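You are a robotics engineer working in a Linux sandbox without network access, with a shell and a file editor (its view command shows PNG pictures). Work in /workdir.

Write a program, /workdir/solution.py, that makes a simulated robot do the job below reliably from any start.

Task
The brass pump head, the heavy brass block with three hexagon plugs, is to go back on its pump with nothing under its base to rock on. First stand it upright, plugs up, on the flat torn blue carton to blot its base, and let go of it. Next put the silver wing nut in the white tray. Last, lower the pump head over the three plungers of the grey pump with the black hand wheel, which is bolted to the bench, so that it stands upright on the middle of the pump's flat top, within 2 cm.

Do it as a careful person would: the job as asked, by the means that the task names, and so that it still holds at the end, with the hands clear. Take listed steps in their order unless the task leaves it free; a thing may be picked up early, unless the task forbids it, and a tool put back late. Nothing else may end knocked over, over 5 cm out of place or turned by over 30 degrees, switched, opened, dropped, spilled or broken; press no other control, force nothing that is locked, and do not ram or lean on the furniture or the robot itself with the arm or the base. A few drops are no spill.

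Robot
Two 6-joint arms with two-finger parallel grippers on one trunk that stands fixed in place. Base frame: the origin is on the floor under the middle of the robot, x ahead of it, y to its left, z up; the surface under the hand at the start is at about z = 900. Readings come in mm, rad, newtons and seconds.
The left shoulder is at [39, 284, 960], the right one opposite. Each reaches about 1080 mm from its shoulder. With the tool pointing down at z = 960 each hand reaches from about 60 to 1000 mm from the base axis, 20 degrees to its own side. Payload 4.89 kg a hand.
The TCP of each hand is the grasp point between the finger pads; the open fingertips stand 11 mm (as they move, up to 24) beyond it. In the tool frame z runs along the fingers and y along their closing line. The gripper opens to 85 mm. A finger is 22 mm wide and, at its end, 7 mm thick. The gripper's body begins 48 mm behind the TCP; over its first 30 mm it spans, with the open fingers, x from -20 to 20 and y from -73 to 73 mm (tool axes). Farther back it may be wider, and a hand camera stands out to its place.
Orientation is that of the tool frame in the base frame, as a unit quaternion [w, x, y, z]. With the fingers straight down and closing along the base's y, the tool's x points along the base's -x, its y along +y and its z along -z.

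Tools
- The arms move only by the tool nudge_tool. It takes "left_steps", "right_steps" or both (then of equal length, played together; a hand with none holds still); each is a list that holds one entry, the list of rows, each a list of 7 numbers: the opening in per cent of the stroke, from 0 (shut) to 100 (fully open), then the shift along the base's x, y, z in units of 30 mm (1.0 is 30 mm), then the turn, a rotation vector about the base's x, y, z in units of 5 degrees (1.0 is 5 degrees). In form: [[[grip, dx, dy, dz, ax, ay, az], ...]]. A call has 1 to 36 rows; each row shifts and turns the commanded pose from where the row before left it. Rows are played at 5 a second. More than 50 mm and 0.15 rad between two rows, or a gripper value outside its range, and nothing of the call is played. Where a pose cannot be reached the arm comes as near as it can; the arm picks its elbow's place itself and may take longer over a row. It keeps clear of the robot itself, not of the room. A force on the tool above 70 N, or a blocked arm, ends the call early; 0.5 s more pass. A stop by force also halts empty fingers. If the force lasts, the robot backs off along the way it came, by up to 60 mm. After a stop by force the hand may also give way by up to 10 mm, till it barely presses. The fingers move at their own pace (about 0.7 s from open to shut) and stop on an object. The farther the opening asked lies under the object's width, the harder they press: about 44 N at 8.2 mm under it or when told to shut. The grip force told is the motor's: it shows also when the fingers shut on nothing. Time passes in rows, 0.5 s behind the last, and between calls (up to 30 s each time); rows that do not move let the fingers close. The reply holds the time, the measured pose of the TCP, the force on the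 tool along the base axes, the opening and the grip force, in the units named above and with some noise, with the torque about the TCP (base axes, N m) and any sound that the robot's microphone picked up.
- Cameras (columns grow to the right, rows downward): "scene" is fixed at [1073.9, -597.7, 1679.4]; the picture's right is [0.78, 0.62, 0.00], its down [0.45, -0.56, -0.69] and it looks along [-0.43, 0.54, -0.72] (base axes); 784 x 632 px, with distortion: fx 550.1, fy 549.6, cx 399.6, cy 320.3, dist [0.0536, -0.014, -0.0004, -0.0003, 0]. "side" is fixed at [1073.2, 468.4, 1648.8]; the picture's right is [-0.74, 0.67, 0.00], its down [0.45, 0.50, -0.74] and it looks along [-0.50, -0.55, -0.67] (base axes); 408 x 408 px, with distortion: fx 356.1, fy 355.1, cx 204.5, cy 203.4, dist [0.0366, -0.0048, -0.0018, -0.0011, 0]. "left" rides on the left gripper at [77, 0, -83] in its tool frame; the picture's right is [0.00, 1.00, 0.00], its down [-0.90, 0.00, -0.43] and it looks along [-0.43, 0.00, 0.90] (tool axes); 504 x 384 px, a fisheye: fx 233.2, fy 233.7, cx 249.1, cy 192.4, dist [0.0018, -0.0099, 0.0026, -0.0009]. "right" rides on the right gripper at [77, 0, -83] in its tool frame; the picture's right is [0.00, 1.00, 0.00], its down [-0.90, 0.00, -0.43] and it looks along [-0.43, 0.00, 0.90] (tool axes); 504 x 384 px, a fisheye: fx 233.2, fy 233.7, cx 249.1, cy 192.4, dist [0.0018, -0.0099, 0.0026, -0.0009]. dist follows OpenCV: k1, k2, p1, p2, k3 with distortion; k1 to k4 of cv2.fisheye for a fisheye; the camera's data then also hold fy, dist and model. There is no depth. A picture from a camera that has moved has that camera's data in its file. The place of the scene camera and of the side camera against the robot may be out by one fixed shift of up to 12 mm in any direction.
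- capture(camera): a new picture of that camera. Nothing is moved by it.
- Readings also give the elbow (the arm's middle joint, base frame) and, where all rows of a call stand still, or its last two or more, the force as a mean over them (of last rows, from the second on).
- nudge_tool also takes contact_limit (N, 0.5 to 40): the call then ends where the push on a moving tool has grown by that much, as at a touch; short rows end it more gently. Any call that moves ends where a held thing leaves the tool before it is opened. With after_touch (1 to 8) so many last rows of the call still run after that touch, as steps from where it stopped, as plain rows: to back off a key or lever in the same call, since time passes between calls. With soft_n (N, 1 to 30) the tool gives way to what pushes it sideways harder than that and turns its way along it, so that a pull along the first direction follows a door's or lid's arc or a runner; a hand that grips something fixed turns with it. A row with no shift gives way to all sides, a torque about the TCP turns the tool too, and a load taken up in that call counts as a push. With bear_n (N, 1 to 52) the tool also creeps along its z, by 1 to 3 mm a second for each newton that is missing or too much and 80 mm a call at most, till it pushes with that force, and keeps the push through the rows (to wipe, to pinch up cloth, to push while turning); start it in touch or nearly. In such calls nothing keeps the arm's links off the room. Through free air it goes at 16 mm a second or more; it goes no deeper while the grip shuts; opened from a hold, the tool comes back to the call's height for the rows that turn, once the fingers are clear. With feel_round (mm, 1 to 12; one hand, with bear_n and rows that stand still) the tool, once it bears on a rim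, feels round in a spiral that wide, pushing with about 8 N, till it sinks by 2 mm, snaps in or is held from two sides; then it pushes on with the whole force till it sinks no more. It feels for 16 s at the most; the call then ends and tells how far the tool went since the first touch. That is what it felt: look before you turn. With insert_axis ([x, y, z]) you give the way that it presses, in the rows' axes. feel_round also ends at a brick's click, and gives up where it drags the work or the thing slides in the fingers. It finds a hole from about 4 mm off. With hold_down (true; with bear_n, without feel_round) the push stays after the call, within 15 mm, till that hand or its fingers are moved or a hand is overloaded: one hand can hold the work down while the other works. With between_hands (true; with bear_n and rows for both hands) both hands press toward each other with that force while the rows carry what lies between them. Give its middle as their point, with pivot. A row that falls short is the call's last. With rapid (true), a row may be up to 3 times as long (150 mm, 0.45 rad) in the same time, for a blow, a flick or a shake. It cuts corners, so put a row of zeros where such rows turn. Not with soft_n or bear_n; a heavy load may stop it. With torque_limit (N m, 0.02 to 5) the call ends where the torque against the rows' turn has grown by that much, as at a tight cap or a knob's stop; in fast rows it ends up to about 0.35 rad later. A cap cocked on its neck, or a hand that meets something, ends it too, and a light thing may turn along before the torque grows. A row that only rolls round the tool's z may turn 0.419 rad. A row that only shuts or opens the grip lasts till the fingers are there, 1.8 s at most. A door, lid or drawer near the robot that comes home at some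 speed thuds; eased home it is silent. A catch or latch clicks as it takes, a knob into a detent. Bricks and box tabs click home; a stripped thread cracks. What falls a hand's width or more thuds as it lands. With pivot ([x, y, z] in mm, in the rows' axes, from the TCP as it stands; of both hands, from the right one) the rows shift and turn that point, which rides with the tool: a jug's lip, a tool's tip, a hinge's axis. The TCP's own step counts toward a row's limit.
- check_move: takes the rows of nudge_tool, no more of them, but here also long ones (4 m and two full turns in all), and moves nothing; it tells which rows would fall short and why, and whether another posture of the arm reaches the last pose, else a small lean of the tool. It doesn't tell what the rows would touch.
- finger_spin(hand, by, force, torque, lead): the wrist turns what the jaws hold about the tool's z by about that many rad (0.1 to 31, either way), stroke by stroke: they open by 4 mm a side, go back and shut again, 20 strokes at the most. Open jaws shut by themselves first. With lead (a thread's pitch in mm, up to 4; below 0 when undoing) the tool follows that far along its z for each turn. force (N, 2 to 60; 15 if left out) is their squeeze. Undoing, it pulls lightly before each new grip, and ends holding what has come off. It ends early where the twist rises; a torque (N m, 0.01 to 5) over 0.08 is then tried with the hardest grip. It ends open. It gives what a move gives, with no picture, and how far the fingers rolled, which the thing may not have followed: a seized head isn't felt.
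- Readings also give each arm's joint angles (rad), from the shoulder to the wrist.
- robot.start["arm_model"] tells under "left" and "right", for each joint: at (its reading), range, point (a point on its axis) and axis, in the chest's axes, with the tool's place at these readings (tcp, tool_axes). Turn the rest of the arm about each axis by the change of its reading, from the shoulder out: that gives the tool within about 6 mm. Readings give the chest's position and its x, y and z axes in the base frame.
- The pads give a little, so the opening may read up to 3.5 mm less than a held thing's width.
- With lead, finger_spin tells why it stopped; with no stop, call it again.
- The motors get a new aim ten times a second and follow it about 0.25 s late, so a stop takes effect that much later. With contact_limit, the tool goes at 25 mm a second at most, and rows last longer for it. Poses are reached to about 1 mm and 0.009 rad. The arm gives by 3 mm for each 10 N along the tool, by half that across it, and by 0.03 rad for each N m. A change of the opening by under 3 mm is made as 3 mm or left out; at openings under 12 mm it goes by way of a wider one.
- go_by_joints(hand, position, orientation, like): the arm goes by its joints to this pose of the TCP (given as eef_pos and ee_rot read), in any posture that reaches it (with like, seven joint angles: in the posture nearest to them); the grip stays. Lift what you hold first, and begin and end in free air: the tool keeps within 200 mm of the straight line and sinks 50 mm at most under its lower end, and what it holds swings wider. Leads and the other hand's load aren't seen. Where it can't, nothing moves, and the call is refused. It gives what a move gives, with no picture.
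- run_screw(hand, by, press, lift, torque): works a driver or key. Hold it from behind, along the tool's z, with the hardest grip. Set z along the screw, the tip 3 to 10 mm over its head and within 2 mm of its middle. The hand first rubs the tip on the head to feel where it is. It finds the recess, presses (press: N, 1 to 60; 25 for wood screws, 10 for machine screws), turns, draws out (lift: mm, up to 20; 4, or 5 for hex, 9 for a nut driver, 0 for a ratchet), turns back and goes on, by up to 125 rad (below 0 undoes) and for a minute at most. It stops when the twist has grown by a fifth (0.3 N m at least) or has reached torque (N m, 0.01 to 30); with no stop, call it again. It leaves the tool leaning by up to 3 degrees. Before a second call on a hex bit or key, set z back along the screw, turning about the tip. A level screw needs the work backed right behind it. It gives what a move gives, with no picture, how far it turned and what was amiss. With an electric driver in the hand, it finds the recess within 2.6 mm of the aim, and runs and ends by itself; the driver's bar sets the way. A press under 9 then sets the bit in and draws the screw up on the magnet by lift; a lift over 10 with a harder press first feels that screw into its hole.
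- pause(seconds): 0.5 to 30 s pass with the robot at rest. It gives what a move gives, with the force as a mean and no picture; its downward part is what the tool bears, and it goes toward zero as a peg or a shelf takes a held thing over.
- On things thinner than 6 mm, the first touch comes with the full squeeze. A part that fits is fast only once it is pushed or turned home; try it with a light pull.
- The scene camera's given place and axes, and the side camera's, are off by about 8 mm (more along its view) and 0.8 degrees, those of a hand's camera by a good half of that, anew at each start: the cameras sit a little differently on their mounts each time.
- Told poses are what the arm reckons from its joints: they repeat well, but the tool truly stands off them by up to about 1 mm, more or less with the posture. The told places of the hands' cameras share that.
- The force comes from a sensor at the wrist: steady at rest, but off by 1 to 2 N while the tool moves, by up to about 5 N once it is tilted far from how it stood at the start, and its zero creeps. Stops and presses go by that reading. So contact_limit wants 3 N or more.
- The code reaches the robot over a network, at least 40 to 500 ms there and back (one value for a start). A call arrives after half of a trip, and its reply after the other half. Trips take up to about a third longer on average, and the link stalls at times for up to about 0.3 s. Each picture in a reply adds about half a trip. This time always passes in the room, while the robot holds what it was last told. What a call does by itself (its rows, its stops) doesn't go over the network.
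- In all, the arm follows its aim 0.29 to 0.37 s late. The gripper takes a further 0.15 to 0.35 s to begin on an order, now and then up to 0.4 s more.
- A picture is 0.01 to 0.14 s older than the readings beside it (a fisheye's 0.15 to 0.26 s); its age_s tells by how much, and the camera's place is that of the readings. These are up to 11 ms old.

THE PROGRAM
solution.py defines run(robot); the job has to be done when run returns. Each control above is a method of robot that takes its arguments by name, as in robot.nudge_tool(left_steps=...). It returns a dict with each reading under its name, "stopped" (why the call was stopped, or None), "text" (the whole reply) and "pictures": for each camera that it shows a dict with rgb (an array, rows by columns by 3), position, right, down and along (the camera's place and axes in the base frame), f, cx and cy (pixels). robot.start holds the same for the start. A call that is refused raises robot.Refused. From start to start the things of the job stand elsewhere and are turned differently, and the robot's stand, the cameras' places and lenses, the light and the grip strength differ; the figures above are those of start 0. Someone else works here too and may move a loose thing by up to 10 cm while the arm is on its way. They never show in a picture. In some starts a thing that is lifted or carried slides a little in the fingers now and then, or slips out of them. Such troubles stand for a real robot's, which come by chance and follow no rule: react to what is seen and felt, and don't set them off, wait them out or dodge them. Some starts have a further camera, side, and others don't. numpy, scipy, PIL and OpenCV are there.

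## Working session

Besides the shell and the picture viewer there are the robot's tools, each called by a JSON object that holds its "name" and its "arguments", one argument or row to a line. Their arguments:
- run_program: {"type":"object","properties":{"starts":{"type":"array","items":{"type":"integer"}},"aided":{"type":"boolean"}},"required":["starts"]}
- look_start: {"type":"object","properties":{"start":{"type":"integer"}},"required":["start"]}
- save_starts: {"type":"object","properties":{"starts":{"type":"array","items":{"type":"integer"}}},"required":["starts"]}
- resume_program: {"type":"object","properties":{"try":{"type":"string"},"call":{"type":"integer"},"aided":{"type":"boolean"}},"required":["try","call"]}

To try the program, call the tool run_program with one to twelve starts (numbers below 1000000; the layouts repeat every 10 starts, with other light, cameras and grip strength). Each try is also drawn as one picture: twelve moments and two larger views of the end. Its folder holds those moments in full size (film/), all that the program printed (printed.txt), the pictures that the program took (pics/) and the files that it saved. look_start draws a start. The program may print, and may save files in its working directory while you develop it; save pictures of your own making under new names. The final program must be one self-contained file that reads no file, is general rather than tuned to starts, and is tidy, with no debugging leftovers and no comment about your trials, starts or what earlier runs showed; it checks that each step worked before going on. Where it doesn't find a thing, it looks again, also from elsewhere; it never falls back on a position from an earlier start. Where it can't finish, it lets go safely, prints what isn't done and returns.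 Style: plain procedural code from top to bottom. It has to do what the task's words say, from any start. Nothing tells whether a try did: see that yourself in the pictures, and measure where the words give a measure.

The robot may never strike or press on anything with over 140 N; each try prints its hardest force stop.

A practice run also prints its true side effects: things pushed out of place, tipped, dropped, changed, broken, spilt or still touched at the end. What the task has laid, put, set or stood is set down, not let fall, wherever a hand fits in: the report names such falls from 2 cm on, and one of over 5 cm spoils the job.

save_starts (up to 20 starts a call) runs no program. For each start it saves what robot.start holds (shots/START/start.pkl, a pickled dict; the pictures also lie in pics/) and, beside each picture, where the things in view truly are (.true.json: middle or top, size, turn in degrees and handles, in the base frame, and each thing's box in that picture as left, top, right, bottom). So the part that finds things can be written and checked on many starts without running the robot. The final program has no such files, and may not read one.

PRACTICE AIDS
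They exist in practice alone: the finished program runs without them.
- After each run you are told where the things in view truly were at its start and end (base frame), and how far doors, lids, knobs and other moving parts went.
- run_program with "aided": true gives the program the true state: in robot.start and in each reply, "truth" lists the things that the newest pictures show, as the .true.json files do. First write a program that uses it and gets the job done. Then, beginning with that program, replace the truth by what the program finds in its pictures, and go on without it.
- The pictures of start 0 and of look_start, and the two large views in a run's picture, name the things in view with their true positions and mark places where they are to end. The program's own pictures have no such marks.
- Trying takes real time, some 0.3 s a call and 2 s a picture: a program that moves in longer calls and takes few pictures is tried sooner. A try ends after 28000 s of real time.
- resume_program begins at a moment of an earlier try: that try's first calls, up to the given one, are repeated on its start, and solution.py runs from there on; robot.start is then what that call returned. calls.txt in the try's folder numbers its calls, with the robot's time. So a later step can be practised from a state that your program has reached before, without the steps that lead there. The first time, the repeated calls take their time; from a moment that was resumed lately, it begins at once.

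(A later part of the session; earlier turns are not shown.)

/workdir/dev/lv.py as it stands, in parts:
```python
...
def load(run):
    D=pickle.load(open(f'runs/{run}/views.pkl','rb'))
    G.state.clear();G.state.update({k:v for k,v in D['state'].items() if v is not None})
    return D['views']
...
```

```bash
cd /workdir && python - <<'EOF'
import pickle,numpy as np
np.set_printoptions(precision=2,suppress=True,linewidth=200)
A=pickle.load(open('/tmp/car.pkl','rb'))
t=A[:,2]<35;f=A[:,2]>90
for name,m in (('hand',A[:,1]<2),('scene',A[:,1]==2),('side',A[:,1]==3),('close',A[:,1]>3)):
    for nm,k in (('true',t),('false',f)):
        B=A[m&k&(A[:,3]>.4)]
        if len(B): print(name,nm,len(B),*[f'{n} {np.percentile(B[:,i],[0,10,50,90,100])}' for n,i in (('s',3),('seen',4),('r',5),('g',6),('b',7),('out',8))])
B=A[f&(A[:,3]>.4)];u,c=np.unique(np.round(B[:,9:11]/100),axis=0,return_counts=True);print(list(zip(map(tuple,u.tolist()),c.tolist())))
EOF
```

```text
hand true 62 s [0.41 0.46 0.57 0.68 0.81] seen [0.39 0.68 1.   1.   1.  ] r [-0.38 -0.37 -0.35 -0.31 -0.28] g [-0.01 -0.    0.01  0.02  0.03] b [0.28 0.31 0.34 0.36 0.38] out [0.   0.   0.   0.   0.04]
hand false 21 s [0.43 0.44 0.5  0.54 0.57] seen [0.54 1.   1.   1.   1.  ] r [-0.26 -0.26 -0.24 -0.23 -0.21] g [0.03 0.03 0.03 0.04 0.05] b [0.18 0.18 0.2  0.22 0.23] out [0.19 0.25 0.3  0.39 0.39]
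scene true 49 s [0.41 0.43 0.73 0.85 0.95] seen [1. 1. 1. 1. 1.] r [-0.44 -0.42 -0.35 -0.28 -0.24] g [-0.02 -0.01  0.02  0.03  0.04] b [0.26 0.29 0.34 0.4  0.41] out [0.   0.   0.   0.07 0.12]
scene false 5 s [0.53 0.57 0.62 0.62 0.62] seen [1. 1. 1. 1. 1.] r [-0.39 -0.37 -0.29 -0.22 -0.22] g [0.03 0.03 0.05 0.07 0.08] b [0.19 0.19 0.24 0.3  0.31] out [0.3  0.34 0.46 0.55 0.57]
side true 35 s [0.4  0.56 0.65 0.75 0.91] seen [1. 1. 1. 1. 1.] r [-0.4  -0.38 -0.34 -0.28 -0.27] g [-0.02 -0.01  0.01  0.03  0.03] b [0.27 0.29 0.34 0.36 0.37] out [0.   0.   0.   0.   0.05]
side false 17 s [0.57 0.57 0.61 0.65 0.69] seen [1. 1. 1. 1. 1.] r [-0.38 -0.37 -0.33 -0.26 -0.25] g [0.04 0.04 0.06 0.08 0.09] b [0.21 0.21 0.26 0.29 0.3 ] out [0.18 0.24 0.37 0.59 0.61]
close true 38 s [0.42 0.45 0.55 0.6  0.71] seen [0.47 0.55 0.99 1.   1.  ] r [-0.44 -0.41 -0.37 -0.34 -0.31] g [-0.    0.01  0.02  0.03  0.03] b [0.3  0.33 0.35 0.39 0.41] out [0.   0.   0.   0.04 0.2 ]
[((2.0, -4.0), 1), ((2.0, 2.0), 2), ((2.0, 4.0), 2), ((3.0, -3.0), 1), ((3.0, -2.0), 1), ((3.0, 3.0), 2), ((3.0, 4.0), 1), ((4.0, -3.0), 1), ((4.0, 4.0), 1), ((5.0, -4.0), 1), ((6.0, -5.0), 1), ((8.0, -5.0), 3), ((8.0, -1.0), 1), ((8.0, 3.0), 1), ((9.0, -5.0), 19), ((10.0, -5.0), 4), ((10.0, -4.0), 1)]
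```

```bash
cd /workdir && grep -E "TRUE brass|track_head|take_head|find\(pump|carry_head" runs/019_start150/log.txt | cut -c1-150 | head -24; grep take_head runs/019_start150/log.txt | cut -c200-; echo; sed -n '/pick_nut/,/nut_in_tray() -> True/p' runs/019_start153/log.txt | cut -c1-200 | grep -v -E "spot_tray|detour|contents"
```

```text
   5.7    TRUE brass pump head [550.0, 150.0, 924.0] y-90.0 t0
  81.6 find(pump head, None) -> <550.4 150.2 899.4 y90.2 t0.7> [2.4]
  81.6 take_head(((37.95, <850.0 -335.0 911.0 y84.0 t0.0>), (40.38, <850.0 -335.0 911.0 y-96.0 t0.0>), (51.45, <850.0 -335.0 911.0 y69.0 t0.0>), (111.
  96.0 track_head(view#12, <550.4 150.2 899.4 y-89.8 t0.7>) -> (0.75, <549.1 151.8 899.4 y-89.8 t0.6>) [0.4]
 103.5 track_head(view#13, <549.1 151.8 899.4 y-89.8 t0.6>) -> (0.80, <548.9 151.0 899.9 y-89.9 t0.2>) [0.3]
 106.1    TRUE brass pump head [550.0, 150.0, 954.0] y-90.0 t0
 106.1 track_head(view#14, <548.7 151.0 931.1 y-89.9 t0.3>) -> (0.70, <548.6 151.7 930.2 y-90.0 t0.6>) [1.9]
 110.8    TRUE brass pump head [564.0, -12.0, 967.0] y-133.0 t0
 110.8 track_head(view#15, <564.0 -10.0 943.2 y-133.4 t0.4>) -> (0.70, <563.5 -11.8 943.1 y-133.2 t0.7>) [1.1]
 114.8    TRUE brass pump head [564.0, -177.0, 967.0] y-178.0 t1
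 114.8 track_head(view#16, <563.4 -177.3 942.8 y-178.5 t0.5>) -> (0.69, <563.4 -178.5 942.7 y-178.2 t0.6>) [3.0]
 120.7    TRUE brass pump head [597.0, -336.0, 966.0] y136.0 t0
 120.7 track_head(view#17, <595.7 -336.4 942.3 y135.9 t0.3>) -> (0.70, <595.7 -337.4 941.8 y136.3 t0.6>) [0.4]
 125.3    TRUE brass pump head [767.0, -327.0, 964.0] y86.0 t0
 125.3 track_head(view#18, <765.6 -326.2 942.8 y84.2 t0.2>) -> (0.70, <764.8 -327.2 940.5 y86.4 t0.6>) [0.2]
 125.3 carry_head(right, <765.5 -326.1 911.0 y84.0 t0.0>) -> True [4.9]
 128.1    TRUE brass pump head [853.0, -332.0, 964.0] y85.0 t0
 128.1 track_head(view#19, <850.1 -332.7 941.2 y84.1 t0.1>) -> (0.70, <850.4 -332.7 940.1 y85.0 t0.2>) [0.3]
 128.1 carry_head(right, <850.0 -332.5 911.0 y84.0 t0.0>) -> True [0.3]
 135.4    TRUE brass pump head [852.0, -332.0, 938.0] y85.0 t1
 135.4 track_head(view#20, <850.2 -332.5 914.8 y83.9 t0.2>) -> (0.67, <850.0 -332.5 914.3 y85.0 t0.5>) [2.5]
 143.3    TRUE brass pump head [854.0, -333.0, 936.0] y85.0 t4
 143.3 track_head(view#21, <850.0 -332.5 914.3 y85.0 t0.5>) -> (0.72, <850.9 -331.9 912.7 y85.7 t4.1>) [0.3]
 231.4 find(pump head, <850.9 -331.9 912.7 y85.7 t4.1>) -> <854.7 -332.3 911.2 y85.4 t3.1> [0.6]
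850.0 -335.0 911.0 y99.0 t0.0>))) -> (right, <0.0 0.0 53.0 y-0.0 t170.0>, <850.0 -335.0 911.0 y84.0 t0.0>) [2.5]


 184.3 pick_nut(left, <749.4 157.2 1008.0 y91.8 t180.0>, 30) -> True [0.0]
 188.9    follow left <543.8 -109.2 961.3 y116.2 t179.5> off 160.6 w 0.0 F [0.4, 0.2, -0.2] stopped in row 21 (left hand): the held thing left the tool; the commanded pose is now the measured one
 190.3 carry_nut(left, 0, arr(240, 3)) -> False [0.0]
 202.5    TRUE wing nut [584.0, -51.0, 905.0] y-70.0 t114
 202.5 find(tray, <541.2 -222.9 895.5 y2.6 t0.0>) -> <542.2 -223.9 898.5 y2.8 t0.0> [0.7]
 210.5 nut_in_tray() -> False [0.8]
 218.9 newcomers -> ([588.1 -50.3 908. ], [ 538.1 -258.3  908. ]) [0.3]
 234.0 spot_nut((view#35, view#36, view#37), [588.1 -50.3 900. ], 34) -> ((0.76, <575.1 -53.8 903.3 y108.5 t86.8>), (0.75, <575.5 -52.8 906.4 y108.9 t113.1>), (0.66, <580.4 -52.7 901.4 y137.4 t1.0>)) 
 248.9 spot_nut((view#38, view#39, view#40), [ 538.1 -258.3  904. ], 34) -> ((0.55, <529.8 -264.1 903.1 y2.8 t4.7>), (0.50, <561.7 -258.6 925.2 y2.2 t176.6>), (0.49, <518.2 -263.6 902.2 y0.3 t2.6>)) [
 262.0 spot_nut((view#41, view#42, view#43), [ 544.1 -108.3  900. ], 65) -> ((0.86, <571.7 -55.1 905.6 y104.8 t84.2>), (0.66, <575.4 -50.0 908.0 y106.8 t117.1>), (0.59, <572.8 -52.9 898.0 y75.3 t7.2>)
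 262.0 find_nut(<544.1 -108.3 934.8 y116.3 t5.9>) -> (<571.7 -55.1 905.6 y104.8 t84.2>, (view#41, view#42, view#43)) [12.3]
 262.0 plan_nut(<571.7 -55.1 905.6 y104.8 t84.2>, (view#41, view#42, view#43), ()) -> (left, <579.4 -53.0 926.0 y104.8 t180.0>, 30, 0) [0.1]
 288.6    follow left <580.5 -52.7 951.9 y105.0 t179.5> off 4.3 w 8.3 F [0.0, -0.1, -0.4] None
 288.6 pick_nut(left, <579.4 -53.0 926.0 y104.8 t180.0>, 30) -> True [0.1]
 291.7    TRUE wing nut [579.0, -264.0, 934.0] y-53.0 t88
 294.2 carry_nut(left, 0, arr(240, 3)) -> True [0.7]
 297.7    follow left <542.3 -225.3 937.3 y126.5 t179.7> off 17.8 w 8.3 F [0.0, 0.3, 1.0] stopped in row 14 (left hand): the force on the tool changed by as much as was asked; the commanded pose now l
 314.8    TRUE wing nut [547.0, -222.0, 910.0] y-53.0 t90
 314.8 find(tray, <542.3 -224.7 900.4 y2.7 t0.0>) -> <542.2 -224.2 898.3 y2.7 t0.0> [0.4]
 314.8 nut_in_tray() -> True [0.4]
```

```bash
cd /workdir && wc -l dev/p*.py && cat dev/p1_geo.py
```

```text
  367 dev/p1_geo.py
  174 dev/p2_find.py
  300 dev/p3_move.py
  368 dev/p4_job.py
 1209 total
"""Blot the brass pump head on the carton, put the wing nut in the tray, seat the head on its pump.

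Lengths are in mm and angles in degrees. A pose is a 4 x 4 matrix in the base frame.
"""
import itertools

import cv2
import numpy as np
from scipy import ndimage
from scipy.optimize import least_squares
from scipy.spatial.transform import Rotation

BENCH = 900.0
UP = np.array([0.0, 0.0, 1.0])
SIDE = {'left': 1, 'right': -1}
AREA, AREA_HALF = np.array([650.0, 0.0, BENCH]), 480  # the middle and half side of the square that is searched
STATIONS = [(620, 230, 1220, -10), (680, 340, 1200, 5), (480, 260, 1220, 5)]  # survey poses: x, |y|, z, lean
CAMERA_PLACE, CAMERA_AXIS = np.array([77, 0, -83]), np.array([-0.43, 0, 0.9])  # in the tool's axes

state = {}


# ---------------------------------------------------------------- poses

def turn(axis, degrees):
    pose = np.eye(4)
    pose[:3, :3] = Rotation.from_euler(axis, degrees, degrees=True).as_matrix()
    return pose


def shift(x, y, z):
    pose = np.eye(4)
    pose[:3, 3] = x, y, z
    return pose


def placed(point, yaw):
    return shift(*point) @ turn('z', yaw)


def raised(pose, height):
    return shift(0, 0, height) @ pose


def apply(pose, points):
    return np.asarray(points, float) @ pose[:3, :3].T + pose[:3, 3]


def nudged(pose, change):
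    """The pose moved by change[:3] and turned by the rotation vector change[3:], in its own axes."""
    step = shift(*change[:3])
    step[:3, :3] = cv2.Rodrigues(np.radians(np.asarray(change[3:], float)))[0]
    return pose @ step


def yaw_of(pose):
    return np.degrees(np.arctan2(pose[1, 0], pose[0, 0]))


def tilt_of(pose):
    return np.degrees(np.arccos(np.clip(pose[2, 2], -1, 1)))


def wrapped(degrees):
    return (degrees + 180) % 360 - 180


def apart(a, b):
    """Level distance between two poses."""
    return np.linalg.norm(a[:2, 3] - b[:2, 3])


def unit(vectors):
    return vectors / (np.linalg.norm(vectors, axis=-1, keepdims=True) + 1e-9)


# ---------------------------------------------------------------- shapes of the things

def ring(x, y, z, radius, count=24):
    angles = np.arange(count) * 2 * np.pi / count
    return np.c_[x + radius * np.cos(angles), y + radius * np.sin(angles), np.full(count, float(z))]


def post(x, y, bottom, top, radius):
    return np.r_[ring(x, y, bottom, radius), ring(x, y, top, radius)]


def pipe(start, end, z, radius):
    return post(z, 0, start, end, radius)[:, ::-1]


def rounded_box(length, width, z, radius):
    corner = ring(0, 0, z, radius, 16)
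    signs = [(1, 1), (-1, 1), (-1, -1), (1, -1)]
    return np.concatenate([corner[np.arange(4 * k, 4 * k + 5) % 16]
                           + [sx * (length / 2 - radius), sy * (width / 2 - radius), 0]
                           for k, (sx, sy) in enumerate(signs)])


def edges(loops, spacing):
    """Evenly spread points on closed loops, each with its direction: an n x 6 array."""
    found = []
    for loop in loops:
        loop = np.r_[loop, loop[:1]]
        sides = np.diff(loop, axis=0)
        way = np.r_[0, np.cumsum(np.linalg.norm(sides, axis=1))]
        count = max(8, round(way[-1] / spacing))
        at = (np.arange(count) + 0.5) * way[-1] / count
        side = np.searchsorted(way, at) - 1
        along = unit(sides[side])
        found.append(np.c_[loop[side] + along * (at - way[side])[:, None], along])
    return np.concatenate(found)


# Head and deck share their axes: x along the three plungers, y toward the fifth bolt hole, z up.
BOLTS = [(-54, -22), (54, -22), (-54, 22), (54, 22), (0, 22)]
PLUNGERS = [(-30, 0), (0, 0), (30, 0)]


HEAD = ([np.r_[rounded_box(131, 56.8, 0, 5), rounded_box(131, 56.8, 8.5, 5)],
         pipe(-54.3, 54.3, 36.4, 10), pipe(-65.2, 65.2, 36.4, 8.6)]
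        + [post(x, y, 8, 23.8, 6.6) for x, y in BOLTS]
        + [post(x, y, *size) for x, y in PLUNGERS for size in ((8, 24, 15.8), (20, 48, 12.3), (48, 57, 10))])
HEAD_HOLES = [edges([ring(x, y, 24.5, 3.1)], 0.8) for x, y in BOLTS]
HEAD_PORTS = [edges([ring(36.4, 0, end * 65.2, 4.8)[::-end, ::-1]], 1.2) for end in (-1, 1)]
HEAD_BASE = np.array(list(itertools.product(np.linspace(-66, 66, 7), (-29, 0, 29), [0])))
DECK_HEIGHT = 82.0
DECK_HOLES = [edges([ring(x, y, 0, 3)], 1.0) for x, y in BOLTS]
DECK_RIM = edges([rounded_box(131.6, 59.2, 0, 5)], 4)
DECK_EDGES = np.concatenate([DECK_RIM, *DECK_HOLES])
PLATE = [np.r_[rounded_box(190, 129.5, -DECK_HEIGHT, 3), rounded_box(190, 129.5, 8 - DECK_HEIGHT, 3)]]
PUMP_BOXES = [(-68, 68, 32, 0), (-74, 74, 52, -12), (68, 125, 42, 10)] + [(x - 6, x + 6, 6, 28) for x, _ in PLUNGERS]
SEALS = [post(x, y, 0, 5, 10) for x, y in PLUNGERS]
NUT = [np.r_[ring(0, 0, 0, 7), ring(0, 0, 10, 5.7)]] + [
    np.concatenate([ring(side * x, z, y, radius)[:, [0, 2, 1]]
                    for x, z, radius in ((6, 6, 3.5), (15.3, 15.3, 3.7)) for y in (-1.5, 1.5)]) for side in (-1, 1)]
NUT_TOP = edges([ring(0, 0, 10, 3.2), ring(0, 0, 10, 5.7)], 1.5)
NUT_FOOT = edges([ring(0, 0, 0, 3.2), ring(0, 0, 0, 7)], 1.5)
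NUT_CORE = np.r_[ring(0, 0, 5, 4.8, 8), [(side * x, 0, x) for side in (-1, 1) for x in range(7, 16, 2)]]
NUT_RESTS = [(0, 10, 180), (90, 6.3, 360), (114, 5, 360), (180, 10, 180)]  # tilt, height of the hub's top, yaw range
NUT_GRASPS = {0: (0, 30, 8), 45: (45, 44, 10), 90: (20, 50, 14), 135: (45, 44, 10)}  # heading: cost, width, height
TRAY_RIM = edges([rounded_box(109, 79, 18, 10)], 4)
TRAY_MOUTH = edges([rounded_box(105, 75, 18, 9)], 4)
CARTON_RIM = edges([rounded_box(108, 60, 0, 2)], 4)
HAND_CAMERA = np.array(list(itertools.product((40, 100), (-25, 25), (-110, -72))))


def gripper_solids(width):
    """The fingers and the body, a little too large, in the tool's axes."""
    tip, gap = 24 - 13 * (width / 85) ** 3, width / 2
    sections = [(11.5, gap, gap + 9, tip), (11.5, gap, gap + 16, tip - 38),
                (20, gap + 1, gap + 24, tip - 44), (20, 9, gap / 2 + 55, -62)]
    solids = [np.array([(sx * x, sy * y, z) for x, *ys, z in pair for y in ys for sx in (-1, 1)])
              for pair in zip(sections, sections[1:]) for sy in (-1, 1)]
    return solids + [np.r_[rounded_box(76, 60, -76, 5), rounded_box(44, 60, -58, 5)]]


# ---------------------------------------------------------------- readings and pictures

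def call(control, **arguments):
    state['reading'] = getattr(state['robot'], control)(**arguments)
    return state['reading']


def where(hand):
    pose = shift(*state['reading'][hand + '_eef_pos'])
    pose[:3, :3] = Rotation.from_quat(np.roll(state['reading'][hand + '_ee_rot'], -1)).as_matrix()
    return pose


def opening(hand):
    return state['reading'][hand + '_width']


def camera_pose(view):
    return nudged(view['told'], state['mount'].get(view['name'], np.zeros(6)))


def eye_of(view, pose):
    """The camera's place in a thing's axes."""
    return apply(np.linalg.inv(pose), camera_pose(view)[:3, 3])


def project(view, points, camera=None):
    """Pixels at which points of the base frame show."""
    camera = camera_pose(view) if camera is None else camera
    x, y, z = np.moveaxis((points - camera[:3, 3]) @ camera[:3, :3], -1, 0)
    k = view['dist']
    if view['model'] == 'fisheye':
        radius = np.hypot(x, y) + 1e-9
        angle = np.arctan2(radius, z)
        scale = angle * np.polyval([*k[::-1], 1], angle ** 2) / radius
    else:
        z = np.maximum(z, 1)
        scale = np.polyval([k[1], k[0], 1], np.minimum((x * x + y * y) / z ** 2, 2)) / z
    return np.stack([view['f'] * x * scale + view['cx'], view['fy'] * y * scale + view['cy']], -1)


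def sample(image, pixels):
    pixels = pixels.astype(np.float32)
    return cv2.remap(image, pixels[..., 0], pixels[..., 1], cv2.INTER_LINEAR)


def grid(middle, half, step):
    """Points of a level square; the first index runs along x, the second along y."""
    offsets = np.arange(-half, half + step / 2, step)
    x, y = np.meshgrid(offsets, offsets, indexing='ij')
    return np.stack([x, y, 0 * x], -1) + middle


def capture(name):
    """A new picture with its camera, its log brightness, and its colours as told from the bench's."""
    picture = state['robot'].capture(camera=name)['pictures'][name]
    view = dict(picture, name=name, told=shift(*picture['position']))
    view['told'][:3, :3] = np.array([picture['right'], picture['down'], picture['along']]).T
    view['tones'] = cv2.GaussianBlur(picture['rgb'].astype(np.float32), (0, 0), 0.7)
    log = np.log(view['tones'] + 12)
    view['light'] = log.mean(2)
    rows, columns = np.indices(view['light'].shape)
    view['valid'] = np.float32((np.hypot(columns - view['cx'], rows - view['cy']) < 1.03 * view['f'])
                               | (view['model'] != 'fisheye'))
    if name in SIDE:
        for solid in gripper_solids(opening(name)):
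            corners = project(view, apply(where(name), solid))
            cv2.fillConvexPoly(view['valid'], cv2.convexHull(np.int32(corners)), 0)
    colour = log - view['light'][..., None]
    if name not in state['bench colour']:
        pixels = project(view, grid([600, 0, BENCH], 300, 10))
        seen = sample(view['valid'], pixels) > 0.99
        light = sample(view['light'], pixels)[seen]
        plain = (light > np.percentile(light, 30)) & (light < np.percentile(light, 80))
        state['bench colour'][name] = np.median(sample(colour, pixels)[seen][plain], axis=0)
    colour -= state['bench colour'][name]
    glare = np.minimum((view['tones'][..., 1] - 225) / 40, 0.5)
    view['brass'] = np.clip(np.maximum((colour @ np.float32([-0.2, 1.2, -1]) - 0.1) / 0.3, glare), 0, 1)
    view['blue'] = np.clip((colour @ np.float32([-1, 0, 1]) - 0.2) / 0.4, 0, 1)
    return view


# ---------------------------------------------------------------- fitting shapes to pictures

def outline(view, solids, pose, spacing=2.5):
    """Edge points, in the thing's axes, of the silhouette of convex solids."""
    eye = eye_of(view, pose)
    axes = np.linalg.svd([unit(solids[0].mean(0) - eye)])[2]
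    axes[0] *= np.sign(axes[0] @ -eye)
    axes[2] = np.cross(axes[0], axes[1])

    def flat(points):
        seen = (points - eye) @ axes.T
        return seen[:, 1:] / np.maximum(seen[:, :1], 5)

    spread = flat(np.concatenate(solids))
    low, scale = spread.min(0), 280 / np.ptp(spread, axis=0).max()
    mask, loops = np.zeros((300, 300), np.uint8), []
    for solid in solids:
        corners = np.float32((flat(solid) - low) * scale + 10)
        hull = cv2.convexHull(corners, returnPoints=False).ravel()
        cv2.fillConvexPoly(mask, np.int32(corners[hull] * 16), 1, shift=4)
        loops.append(solid[hull])
    rim = edges(loops, spacing)
    at = flat(rim[:, :3])
    outward = unit(flat(rim[:, :3] + rim[:, 3:]) - at) @ [[0, -1], [1, 0]]
    beside = np.int32((at - low) * scale + 10.5 + 2.5 * outward)
    return rim[mask[beside[:, 1], beside[:, 0]] == 0]


def edge_pixels(view, rim, pose):
    """Where edge points show, and their normals in the picture (outward on a silhouette)."""
    pixels, ahead = project(view, apply(pose, [rim[:, :3], rim[:, :3] + 0.5 * rim[:, 3:]]))
    return pixels, unit(ahead - pixels) @ [[0, -1], [1, 0]]


def snap(view, rim, pose, reach, kind):
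    """Move edge points along their normals to the best edge of a kind: 'brass', 'hole' or 'plain'."""
    pixels, normals = edge_pixels(view, rim, pose)
    steps = np.arange(-reach - 2.5, reach + 2.6, 0.5)
    lines = pixels[:, None] + normals[:, None] * steps[:, None]
    tones = sample(view['tones'], lines)
    rise = (tones[:, 6:-4] - tones[:, 4:-6]) / (tones.mean((1, 2), keepdims=True) + 15)
    strength = np.maximum(-rise.mean(2), 0) if kind == 'hole' else np.abs(rise).mean(2)
    merit = strength * (1 - 0.4 * (steps[5:-5] / reach) ** 2)
    if kind == 'brass':
        brass = sample(view['brass'], lines)
        merit = np.sqrt(merit) * np.clip(brass[:, 1:-9] - brass[:, 10:] + 0.1, 0.01, 1)
    padded = np.pad(strength, ((0, 0), (1, 1)), constant_values=9)
    merit[(strength < padded[:, :-2]) | (strength < padded[:, 2:]) | (strength < 0.025)] = 0
    best, rows = merit.argmax(1), np.arange(len(rim))
    before, peak, after = (padded[rows, best + k] for k in range(3))
    offset = steps[best + 5] + 0.25 * (after - before) / (2 * peak - before - after + 1e-6)
    good = (merit[rows, best] > 0.025) & (sample(view['valid'], lines)[rows, best + 5] > 0.99)
    return np.c_[rim[:, :3], pixels + normals * offset[:, None], normals][good]


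def misfit(view, marks, pose, camera=None):
    """Pixels by which snapped edge points miss their places."""
    return ((project(view, apply(pose, marks[:, :3]), camera) - marks[:, 3:5]) * marks[:, 5:]).sum(1)


def fit(views, features, pose, slack, reaches):
    """Draw a pose onto the edges in the views; slack is how far each of its six values may stray.

    Gives the share of the edge points that then lie on an edge, and the pose.
    """
    change, slack = np.zeros(6), np.array(slack, float)
    for reach in reaches:
        now = nudged(pose, change)
        marks = [(view, snap(view, rim, now, reach, kind))
                 for view in views for rim, kind in features(view, now) if kind != 'hole' or reach < 7]

        def errors(values):
            missed = np.concatenate([misfit(view, found, nudged(pose, values)) for view, found in marks])
            return np.r_[softened(missed, reach / 4), values / slack]

        change = least_squares(errors, change, x_scale=slack, max_nfev=12).x
    now = nudged(pose, change)
    return support(views, features, now), now


def softened(errors, scale):
    return np.sign(errors) * np.sqrt(np.log1p((errors / scale) ** 2))


def support(views, features, pose):
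    hits = seen = 0
    for view in views:
        for rim, kind in features(view, pose):
            hits += np.sum(np.abs(misfit(view, snap(view, rim, pose, 2, kind), pose)) < 1.2)
            seen += np.sum(sample(view['valid'], edge_pixels(view, rim, pose)[0][None]) > 0.99) + 0.1 * len(rim)
    return hits / seen


def edge_field(view, layer, points):
    """Thin edges, as doubled angles, of a picture laid flat on a level grid."""
    pixels = project(view, points)
    flat = sample(view[layer], pixels)
    across, down = cv2.Sobel(flat, cv2.CV_32F, 1, 0), cv2.Sobel(flat, cv2.CV_32F, 0, 1)
    thin = cv2.Canny(np.int16(500 * across), np.int16(500 * down), 50, 50, L2gradient=True) > 0
    slope = (down + 1j * across) * thin * (sample(view['valid'], pixels) > 0.99)
    return ndimage.gaussian_filter(-2.5 * slope ** 2 / (np.abs(slope) ** 2 + 0.06), 0.9)


def match(views, layer, features, poses, middle, half, step, count=3):
    """The best places, as (score, pose), for a shape slid over a level square in the given poses."""
    def shape(view, pose):
        return np.concatenate([rim for rim, _ in features(view, shift(*middle) @ pose)])

    places = grid(middle, half, step)
    size, margin = len(places), int(np.abs(shape(views[0], poses[0])[:, :3]).max() * 1.5 / step) + 6
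    points = grid(middle, half + margin * step, step)
    fields, scores = {}, np.zeros((len(poses), size, size), np.float32)
    for (score, pose), (number, view) in itertools.product(zip(scores, poses), enumerate(views)):
        rim = shape(view, pose)
        at, along = apply(pose, rim[:, :3]), rim[:, 3:] @ pose[:3, :3].T
        sight = at + middle - camera_pose(view)[:3, 3]
        heights = np.round(at[:, 2] / (3 * step)) * 3 * step
        at -= sight * ((at[:, 2] - heights) / sight[:, 2])[:, None]
        along = unit(along - sight * (along[:, 2] / sight[:, 2])[:, None])
        weights = np.complex64((along[:, 0] - 1j * along[:, 1]) ** 2 / len(rim) / len(views))
        cells = np.int32(np.round(at[:, :2] / step)).clip(-margin, margin) + margin
        for (i, j), height, weight in zip(cells, heights, weights):
            if (number, height) not in fields:
                fields[number, height] = edge_field(view, layer, points + height * UP)
            score += (fields[number, height][i:i + size, j:j + size] * weight).real
    best = scores.max(0)
    peaks = sorted(map(tuple, np.argwhere(best == ndimage.maximum_filter(best, 11))), key=lambda cell: -best[cell])
    return [(best[i, j], shift(*places[i, j]) @ poses[scores[:, i, j].argmax()]) for i, j in peaks[:count]]
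```

```bash
cd /workdir && cat dev/p2_find.py
```

```text
# ---------------------------------------------------------------- spotting the things
# A spotter gives (score, pose) for what it sees within a level square about a place.

def best_of(found):
    return max(found, key=lambda item: item[0], default=(0, None))


def yaws(step, span=180):
    return [turn('z', yaw) for yaw in range(0, span, step)]


def fixed(rim, kind='plain'):
    return lambda view, pose: [(rim, kind)]


def pump_features(view, pose):
    return [(DECK_EDGES, 'plain'), (outline(view, SEALS, pose), 'plain'), (outline(view, PLATE, pose, 8), 'plain')]


def nut_features(view, pose):
    above = unit(eye_of(view, pose))[2]
    ends = [(rim, 'plain') for rim, facing in ((NUT_TOP, above), (NUT_FOOT, -above)) if facing > 0.3]
    return [(outline(view, NUT, pose, 1.5), 'plain')] + ends


def head_features(view, pose):
    eye = eye_of(view, pose)
    holes = [hole for hole in HEAD_HOLES if not behind_towers(hole[:, :3].mean(0), eye)]
    ports = [port for port in HEAD_PORTS if unit(eye - port[0, :3])[0] * np.sign(port[0, 0]) > 0.25]
    return [(outline(view, HEAD, pose), 'brass')] + [(hole, 'hole') for hole in holes + ports]


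def behind_towers(point, eye):
    x, y, z = (point + np.arange(2, 60, 2)[:, None] * unit(eye - point)).T
    return eye[2] < 40 or np.any((np.abs(y) < 14) & (np.abs(x) < np.where(z < 47, 68, 44)) & (z < 58))


def face(view, layer, pose, length, width, count=20):
    """A layer of the picture on a rectangle about a pose."""
    return sample(view[layer], project(view, apply(pose, grid(0, 0.5, 1 / count) * [length, width, 1])))


def fine_detail(flat, size):
    return cv2.GaussianBlur(flat, (0, 0), size) - cv2.GaussianBlur(flat, (0, 0), 3 * size)


def spot_pump(view, place, half):
    shape = fixed(np.r_[DECK_RIM, edges([PLATE[0][20:]], 8)])
    return match([view], 'light', shape, yaws(6), [*place[:2], BENCH + DECK_HEIGHT], half, 3)


def spot_carton(view, place, half):
    found = []
    for score, pose in match([view], 'blue', fixed(CARTON_RIM), yaws(4), [*place[:2], BENCH + 11], half, 2.5):
        seen = face(view, 'valid', pose, 100, 54) * (1 - face(view, 'brass', pose, 100, 54)) > 0.5
        blue = np.sum(face(view, 'blue', pose, 100, 54)[seen] > 0.3) / max(seen.sum(), 0.6 * seen.size)
        found.append((blue * np.sqrt(np.clip(score, 0, 1)), pose))
    return found


def spot_tray(view, place, half):
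    """From afar a tray shows its outer rim, from close by its mouth; it has bench all around it."""
    found, border = [], np.pad(np.zeros((19, 19), bool), 1, constant_values=True)
    for rim, kind in ((TRAY_RIM, 'plain'), (TRAY_MOUTH, 'hole')):
        for _, pose in match([view], 'light', fixed(rim), yaws(4), [*place[:2], BENCH], half, 2.5, count=4):
            score, pose = fit([view], fixed(rim, kind), pose, [5, 5, 1, 0.1, 0.1, 5], (4, 2))
            light, seen = (face(view, layer, raised(pose, 18), 135, 105)[border] for layer in ('light', 'valid'))
            black = (light < np.percentile(light, 70) - 1.3) & (seen > 0.99)
            found.append((score - np.mean(black) - 0.3 * np.mean(seen < 0.99), pose))
    return found


def contents(view, tray, size):
    """How strongly details of about this size show on a tray's floor."""
    light, seen = (face(view, layer, raised(tray, 7), 84, 54, 80) for layer in ('light', 'valid'))
    seen = ndimage.minimum_filter(seen, 9) > 0.99
    return np.sqrt(cv2.GaussianBlur(fine_detail(light, size) ** 2 * seen, (0, 0), 5).max())


def spot_empty_tray(view, place, half):
    return [(score - 5 * max(contents(view, pose, 1.5) - 0.055, 0), pose)
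            for score, pose in spot_tray(view, place, half)]


def spot_head(view, place, half):
    found = []
    for level, least in itertools.product((BENCH + 5, BENCH + DECK_HEIGHT + 5), (0.35, 0.6)):
        points = grid([*place[:2], level + 15], half + 70, 2)
        brass = sample(view['brass'] * view['valid'], project(view, points))
        labels, count = ndimage.label(cv2.GaussianBlur(brass, (0, 0), 3) > least)
        for patch in (points[labels == label] for label in range(1, count + 1)):
            centre, size, angle = cv2.minAreaRect(np.float32(patch[:, :2]))
            pose = placed([*centre, level], angle + 90 * (size[0] < size[1]))
            if 1000 < len(patch) < 5000 and (level < BENCH + 50 or apart(pose, state['pump']) < 70):
                _, pose = fit([view], head_features, pose, [20, 20, 8, 3, 3, 10], (14, 8))
                found.append(fit([view], head_features, pose, [5, 5, 5, 5, 5, 5], (8, 6, 4, 2)))
    return found


def by_fifth_hole(views, pose, hole):
    """The pose, turned end for end if the fifth bolt hole shows better that way."""
    return max((pose, pose @ turn('z', 180)), key=lambda way: support(views, fixed(hole), way))


def track_head(view, guess):
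    """The head near a guess that may be out by a slide in the fingers."""
    found = []
    for z, (x, pitch) in itertools.product((0, -12), ((0, 0), (7, 0), (-7, 0), (0, 8), (0, -8))):
        start = nudged(guess, [x, 0, z, 0, pitch, 0])
        found.append(fit([view], head_features, start, [6, 4, 8, 4, 5, 5], (16, 10, 6, 4, 3, 2)))
        if found[-1][0] > 0.7:
            break
    return best_of(found)


def blackness(view, pose):
    """The share of the nut's outline that runs along something black, as rubber and bolts are."""
    pixels, normals = edge_pixels(view, outline(view, NUT, pose, 1.5), pose)
    lines = pixels[:, None] + normals[:, None] * np.arange(-2, 3)[:, None]
    around = np.log(cv2.medianBlur(np.uint8(view['tones'].mean(2)), 31) + np.float32(12))
    return np.mean(sample(around - view['light'], lines).max(1) > 0.5)


def novelty(pose):
    """How much the hand cameras' surveys have changed where the nut would lie."""
    changes = [0.15]
    for old, new in zip(state['first survey'][:2], state['survey']):
        pixels, change = project(new, apply(pose, NUT_CORE))[None], new['light'] - old['light']
        change -= cv2.GaussianBlur(change, (0, 0), 12)
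        changes.extend(np.abs(sample(change, pixels))[sample(new['valid'], pixels) > 0.99])
    return min(np.mean(changes), 0.25)


def spot_nut(views, place, half):
    """The nut in any way that it can rest; where its shape would fit anywhere, a fit counts for less."""
    found = []
    for tilt, height, span in NUT_RESTS:
        poses = [yaw @ shift(0, 0, height) @ turn('x', tilt) @ shift(0, 0, -10) for yaw in yaws(15, span)]
        for likeness, pose in match(views, 'light', nut_features, poses, place, half, 1, count=4):
            score, pose = fit(views, nut_features, pose, [2, 2, 1.5, 4, 4, 4], (3, 2))
            chance = np.mean([support(views, nut_features, shift(*aside) @ pose) for aside in ring(0, 0, 0, 14, 4)])
            if place[2] < BENCH + DECK_HEIGHT:
                score += 1.4 * novelty(pose) - 0.55 * np.mean([blackness(view, pose) for view in views]) - 0.2
            found.append((score + 0.6 * likeness - 3 * chance ** 3, pose))
    return found


def sight_pump(view, rough):
    """The pump in a close view, even if that camera is well off its told place."""
    poses = [placed(height * UP, yaw_of(rough) + yaw) for height in range(-16, 17, 8) for yaw in (-4, 0, 4)]
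    _, pose = match([view], 'light', pump_features, poses, rough[:3, 3], 36, 1.5)[0]
    return fit([view], pump_features, pose, [5, 5, 6, 1, 1, 2], (5, 3, 2))


def calibrate(sightings):
    """Fit the hand cameras' mounts and the pump's pose to (view, pose) sightings of it."""
    rough = placed([*sightings[0][1][:2, 3], BENCH + DECK_HEIGHT], yaw_of(sightings[0][1]))
    marks = [np.concatenate([snap(view, rim, pose, 2, kind) for rim, kind in pump_features(view, pose)])
             for view, pose in sightings]
    slack = np.r_[[3, 3, 6, 0.35, 0.35, 0.35] * 2, 20, 20, 1, 5, [0.7] * 3 * len(sightings)]

    def errors(values):
        mounts = dict(zip(SIDE, values[:12].reshape(2, 6)))
        missed = [misfit(view, found, nudged(rough, [*values[12:15] + stray, 0, 0, values[15]]),
                         nudged(view['told'], mounts[view['name']]))
                  for (view, _), found, stray in zip(sightings, marks, values[16:].reshape(-1, 3))]
        return np.r_[0.5 * softened(np.concatenate(missed), 0.7), values / slack]

    values = least_squares(errors, 0 * slack, x_scale=slack).x
    state['mount'] = dict(zip(SIDE, values[:12].reshape(2, 6)))
    pump = nudged(rough, [*values[12:15], 0, 0, values[15]])
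    return by_fifth_hole([view for view, _ in sightings], pump, DECK_HOLES[4])
```

```bash
cd /workdir && cat dev/p3_move.py
```

```text
# ---------------------------------------------------------------- moving the arms

def tool(point, heading, lean):
    """A tool pose with the fingers down, leaning forward along the heading; the camera trails."""
    return placed(point, heading) @ turn('y', 180 - lean)


def arm_base(hand):
    return np.array([60, 420 * SIDE[hand], 960])


def azimuth(hand, point):
    x, y = point[:2] - arm_base(hand)[:2]
    return np.degrees(np.arctan2(y, x))


def twist(hand, pose):
    """How far the tool is turned from heading straight away from its arm's base."""
    return wrapped(np.degrees(np.arctan2(-pose[0, 1], pose[1, 1])) - azimuth(hand, pose[:3, 3]))


def reachable(hand, pose):
    wrist = pose[:3, 3] - 242 * pose[:3, 2] - arm_base(hand)
    swing = np.arctan2(wrist[1], wrist[0]) + SIDE[hand] * np.arcsin(min(134 / np.hypot(*wrist[:2]), 1))
    axis = np.array([-np.sin(swing), np.cos(swing), 0])
    span = np.linalg.norm(wrist - 100 * unit(np.cross(pose[:3, 2], axis)) + 134 * SIDE[hand] * axis)
    return span < 808 and abs(twist(hand, pose)) < 145


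def hand_points(width):
    """Points on the outside of a hand and its camera, in the tool's axes."""
    solids = gripper_solids(width)
    return np.concatenate(solids + [solids[0] * [0, 1, 1], solids[1] * [0, 1, 1], HAND_CAMERA])


def gaps(points, head=None):
    """For the pump's parts, and the head if given: how far points are beside each and under its top."""
    boxes = [(state['pump'], *box) for box in PUMP_BOXES if 'pump' in state]
    for pose, first, last, half, top in boxes + ([] if head is None else [(head, -66, 66, 29, 57)]):
        x, y, z = apply(np.linalg.inv(pose), points).T
        yield np.hypot(x - np.clip(x, first, last), y - np.clip(y, -half, half)), top - z


def touches(points, margin, head=None):
    return any(np.any((beside < margin) & (under > 0)) for beside, under in gaps(points, head))


def passable(hand, pose, body, height, margin):
    """The pose, raised till the body's points clear the bench and what stands on it, and drawn into reach."""
    for _ in range(40):
        points = apply(pose, body)
        rises = [under + margin - 2.5 * np.maximum(beside - margin - 2, 0)
                 for beside, under in gaps(points, state.get('head'))]
        clear = raised(pose, max(0, np.max([BENCH + height - points[:, 2], *rises])))
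        if reachable(hand, clear):
            break
        pose = shift(*6 * unit((arm_base(hand) - pose[:3, 3]) * [1, 1, 0])) @ pose
    return clear


def sweep(hand, start, end, via=()):
    """Closely spaced tool poses from start to end, turning the way that the wrist allows."""
    corners = np.array([start[:3, 3], *via, end[:3, 3]])
    way = np.r_[0, np.cumsum(np.linalg.norm(np.diff(corners, axis=0), axis=1) + 1e-6)]
    first, last = (azimuth(hand, pose[:3, 3]) + twist(hand, pose) for pose in (start, end))
    rest = turn('z', -first) @ start
    tilt = turn_between(rest, turn('z', -last) @ end)
    poses = []
    for share in np.linspace(0, 1, 2 + int(max(way[-1] / 24, abs(last - first) / 7))):
        pose = turn('z', first + share * (last - first)) @ nudged(np.eye(4), [0, 0, 0, *share * tilt]) @ rest
        pose[:3, 3] = [np.interp(share * way[-1], way, values) for values in corners.T]
        poses.append(pose)
    return poses


def turn_between(start, end):
    return Rotation.from_matrix(end[:3, :3] @ start[:3, :3].T).as_rotvec(degrees=True)


def follow(hand, poses, step=28, **limits):
    """Go through tool poses in rows of at most step mm; true if nothing stopped the hand."""
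    rows, now = [], where(hand)
    for pose in poses:
        change = np.r_[pose[:3, 3] - now[:3, 3], turn_between(now, pose)]
        count = int(max(np.linalg.norm(change[:3]) / step, np.linalg.norm(change[3:]) / 8)) + 1
        rows += [[state['grip'][hand], *(change / count / [30, 30, 30, 5, 5, 5]).tolist()]] * count
        now = pose
    rows.append([state['grip'][hand]] + [0] * 6)
    for first in range(0, len(rows), 36):
        if call('nudge_tool', **{hand + '_steps': [rows[first:first + 36]]}, **limits)['stopped']:
            return False
    return True


def settled_opening(hand):
    """The opening, once the fingers have had time to follow a thing that slipped."""
    if state['reading']['stopped']:
        call('pause', seconds=0.8)
    return opening(hand)


def set_fingers(hand, width):
    state['grip'][hand] = min(width / 0.85, 100)
    call('nudge_tool', **{hand + '_steps': [[[state['grip'][hand]] + [0] * 6] * 4]})


def travel(hand, goal, width=85):
    """Take an empty hand over everything to the goal, or as near to it as is clear."""
    state['grip'][hand] = min(width / 0.85, 100)
    body = np.r_[hand_points(85), hand_points(0)]
    path = [passable(hand, pose, body, 75, 20) for pose in sweep(hand, where(hand), goal)]
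    if not follow(hand, path, 40):
        raise RuntimeError(f"the {hand} hand was stopped on its way: {state['reading']['stopped']}")


def park(hand):
    goal = tool([380, 560 * SIDE[hand], 1200], 0, 0)
    if apart(where(hand), goal) > 20:
        travel(hand, goal)


def use(hand):
    """Get the other hand out of this one's way."""
    park('left' if hand == 'right' else 'right')


def cells_of(points):
    return tuple(np.moveaxis(np.int32((points[..., :2] - AREA[:2] + AREA_HALF) / 4).clip(0, AREA_HALF // 2), -1, 0))


def detour(start, end, radius):
    """The level corners of the way that takes a load of this radius over the least clutter."""
    risk = 1 + 30 * ndimage.gaussian_filter(state['clutter'], radius / 7)
    aside = np.arange(-240, 241, 10)[:, None] * unit(end - start) @ [[0, 1], [-1, 0]]
    bounds = np.minimum(start, end) - [110, 40], np.maximum(start, end) + [20, 40]
    stages = np.linspace(start, end, 2 + int(np.linalg.norm(end - start) / 50))[1:-1]
    costs, ways = np.zeros(1), start[None, None]
    for choices in [np.clip(stage + aside, *bounds) for stage in stages] + [end[None]]:
        legs = np.linspace(ways[:, -1, None], choices[None], 9)
        totals = costs[:, None] + risk[cells_of(legs)].mean(0) * np.linalg.norm(legs[-1] - legs[0], axis=-1)
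        costs, ways = totals.min(0), np.concatenate([ways[totals.argmin(0)], choices[:, None]], 1)
    return ways[0, 1:-1]


def route(hand, goal, load, height, margin):
    """Tool poses that carry a load (points in the tool's axes) low over the bench to above the goal."""
    start, body = where(hand), np.r_[load, hand_points(opening(hand))]
    corners = detour(start[:2, 3], goal[:2, 3], np.ptp(load, axis=0).max() / 4 + 25)
    ends = [raised(pose, BENCH - pose[2, 3]) for pose in (start, goal)]
    poses = sweep(hand, *ends, [(x, y, BENCH) for x, y in corners])
    return [passable(hand, pose, body, height, margin) for pose in poses]


# ---------------------------------------------------------------- looking

def viewpoint(hand, point, distance, swing):
    """A tool pose from which the hand's camera looks at a point, as steeply as the arm allows."""
    for lean in range(-15, 50, 5):
        pose = tool([0, 0, 0], azimuth(hand, point) + swing, lean)
        pose[:3, 3] = point - apply(pose, CAMERA_PLACE + distance * CAMERA_AXIS)
        if reachable(hand, pose):
            break
    return pose


def look_at(hand, point, distance, swing=0):
    use(hand)
    travel(hand, viewpoint(hand, np.asarray(point, float), distance, swing))
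    state['view'] = capture(hand)
    return state['view']


def nearer_hand(point):
    return min(SIDE, key=lambda hand: np.linalg.norm(point[:2] - arm_base(hand)[:2]))


def survey(station):
    """Pictures of the whole working area from both hands and from the fixed cameras."""
    x, y, z, lean = STATIONS[station]
    for hand in sorted(SIDE, key=lambda hand: where(hand)[1, 3] * SIDE[hand]):
        travel(hand, tool([x, y * SIDE[hand], z], 0, lean))
    fixed_cameras = [name for name in state['robot'].start['pictures'] if name not in SIDE]
    state['survey'] = [capture(name) for name in [*SIDE, *fixed_cameras]]
    return state['survey']


def likely_places(spotter):
    """Places at which several wide pictures show a thing, best first; surveys anew when they run out."""
    for station in (None, *range(len(STATIONS))):
        found = [[item for item in spotter(view, AREA, AREA_HALF) if item[0] > 0.4]
                 for view in (state['survey'] if station is None else survey(station))]
        ranked = [([best_of([item for item in items if apart(item[1], pose) < 45])[0] for items in found], pose)
                  for items in found for _, pose in sorted(items, key=lambda item: -item[0])]
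        tried = []
        for scores, pose in sorted(ranked, key=lambda item: -np.sum(np.square(item[0]))):
            fresh = all(apart(pose, other) > 60 for other in tried)
            if fresh and len(tried) < 2 and (np.count_nonzero(scores) > 1 or max(scores) > 0.7):
                tried.append(pose)
                yield pose


def find(name, last=None):
    """A loose thing's pose from a close look: where it last was, else where wide pictures show it."""
    spotter, least = SPOTTERS[name]
    for guess in itertools.chain([] if last is None else [last], likely_places(spotter)):
        for swing in (0, 40, -40):
            place = guess[:3, 3]
            score, pose = best_of(spotter(look_at(nearer_hand(place), place, 230, swing), place, 130))
            if score > least and (apart(pose, guess) < 60 or swing):
                return pose
            if score > least / 2:
                guess = pose
            elif swing:
                break
    raise RuntimeError(f'the {name} was not found')


def find_pump():
    """The pump's pose from close looks with both hands, which also calibrate their cameras."""
    for rough in likely_places(spot_pump):
        sightings = []
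        for hand in sorted(SIDE, key=lambda hand: hand != nearer_hand(rough[:3, 3])):
            wide = hand == nearer_hand(rough[:3, 3])
            for swing in (0, -85, 85) if wide else (0, -30, 30):
                view = look_at(hand, rough[:3, 3], 175, swing)
                score, pose = sight_pump(view, rough)
                if score > 0.45:
                    sightings.append((view, pose))
                    rough = placed([*pose[:2, 3], rough[2, 3]], yaw_of(pose))
            if len(sightings) < 2:
                break
        if len(sightings) > 3 and len({view['name'] for view, _ in sightings}) == 2:
            return calibrate(sightings)
    raise RuntimeError('the pump was not found')


def clutter_map(views):
    """For each 4 mm square of the working area: 0 where it is bare, 1 at small things, 2 at the pump."""
    points, busy = grid(AREA + 4 * UP, AREA_HALF, 2), False
    for view in views:
        light, seen = (sample(view[layer], project(view, points)) for layer in ('light', 'valid'))
        busy |= (np.abs(light - ndimage.median_filter(light, 11)) > 0.13) & (ndimage.minimum_filter(seen, 13) > 0.99)
    pump = np.min([beside for beside, _ in gaps(points.reshape(-1, 3))], axis=0).reshape(busy.shape) < 15
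    return np.float32(np.maximum(ndimage.maximum_filter(busy, 5), 2 * pump))[::2, ::2]


def newcomers(near):
    """Places on the bench near a pose where something small has turned up since the first survey, best first."""
    points, found = grid([*near[:2, 3], BENCH + 8], 220, 2), []
    for views in zip(state['first survey'], survey(0)):
        old, new = (fine_detail(sample(view['light'], project(view, points)), 1.2) for view in views)
        seen = ndimage.minimum_filter(sample(views[1]['valid'], project(views[1], points)), 7) > 0.99
        gain = cv2.GaussianBlur(((new - old) ** 2 - old ** 2) * seen, (0, 0), 5)
        peaks = (gain == ndimage.maximum_filter(gain, 25)) & (gain > 3e-4)
        found += zip(np.minimum(gain[peaks], 0.004) ** 0.5 * (1 + (views[0]['name'] in SIDE)), points[peaks])
    places = []
    for _, place in sorted(found, key=lambda item: -item[0] - sum(
            gain for gain, other in found if np.linalg.norm(other - item[1]) < 35)):
        x, y, _ = np.abs(apply(np.linalg.inv(state['head']), place))
        close = np.linalg.norm(place[:2] - near[:2, 3]) < 200
        if close and (x > 95 or y > 65) and all(np.linalg.norm(place - other) > 35 for other in places):
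            places.append(place)
    return places


def level_at(place):
    """The height of what a small thing would lie on at a place."""
    tops = [('pump', 70, 34, DECK_HEIGHT), ('pump', 95, 65, 8), ('tray', 52, 37, 4), ('carton', 62, 38, 12)]
    for name, length, width, height in tops:
        if name in state and np.all(np.abs(apply(np.linalg.inv(state[name]), place)[:2]) < [length, width]):
            return BENCH + height
    return BENCH


def nut_places(last):
    """Where to look for the nut: on the pump, where the bench has changed, and all around its last place."""
    if apart(last, state['pump']) < 170:
        yield state['pump'][:3, 3], 66
    for place in newcomers(last)[:5]:
        yield place, 34
    for x, y in itertools.product((0, -110, 110), repeat=2):
        yield last[:3, 3] + [x, y, 0], 65


def find_nut(last):
    """The nut's pose and three close views of it; the more places have been seen, the less proof it takes."""
    found = []
    for place, half in nut_places(last):
        place = np.array([*place[:2], level_at(place)])
        views = [look_at(nearer_hand(place), place, 170, swing) for swing in (-55, 0, 55)]
        found.append((*best_of(spot_nut(views, place, half)), views))
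        if best_of(found)[0] > max(0.82 - 0.03 * len(found), 0.66):
            return best_of(found)[1:]
    raise RuntimeError('the wing nut was not found')


SPOTTERS = {'pump head': (spot_head, 0.62), 'carton': (spot_carton, 0.5),
            'empty tray': (spot_empty_tray, 0.62), 'tray': (spot_tray, 0.65)}
```

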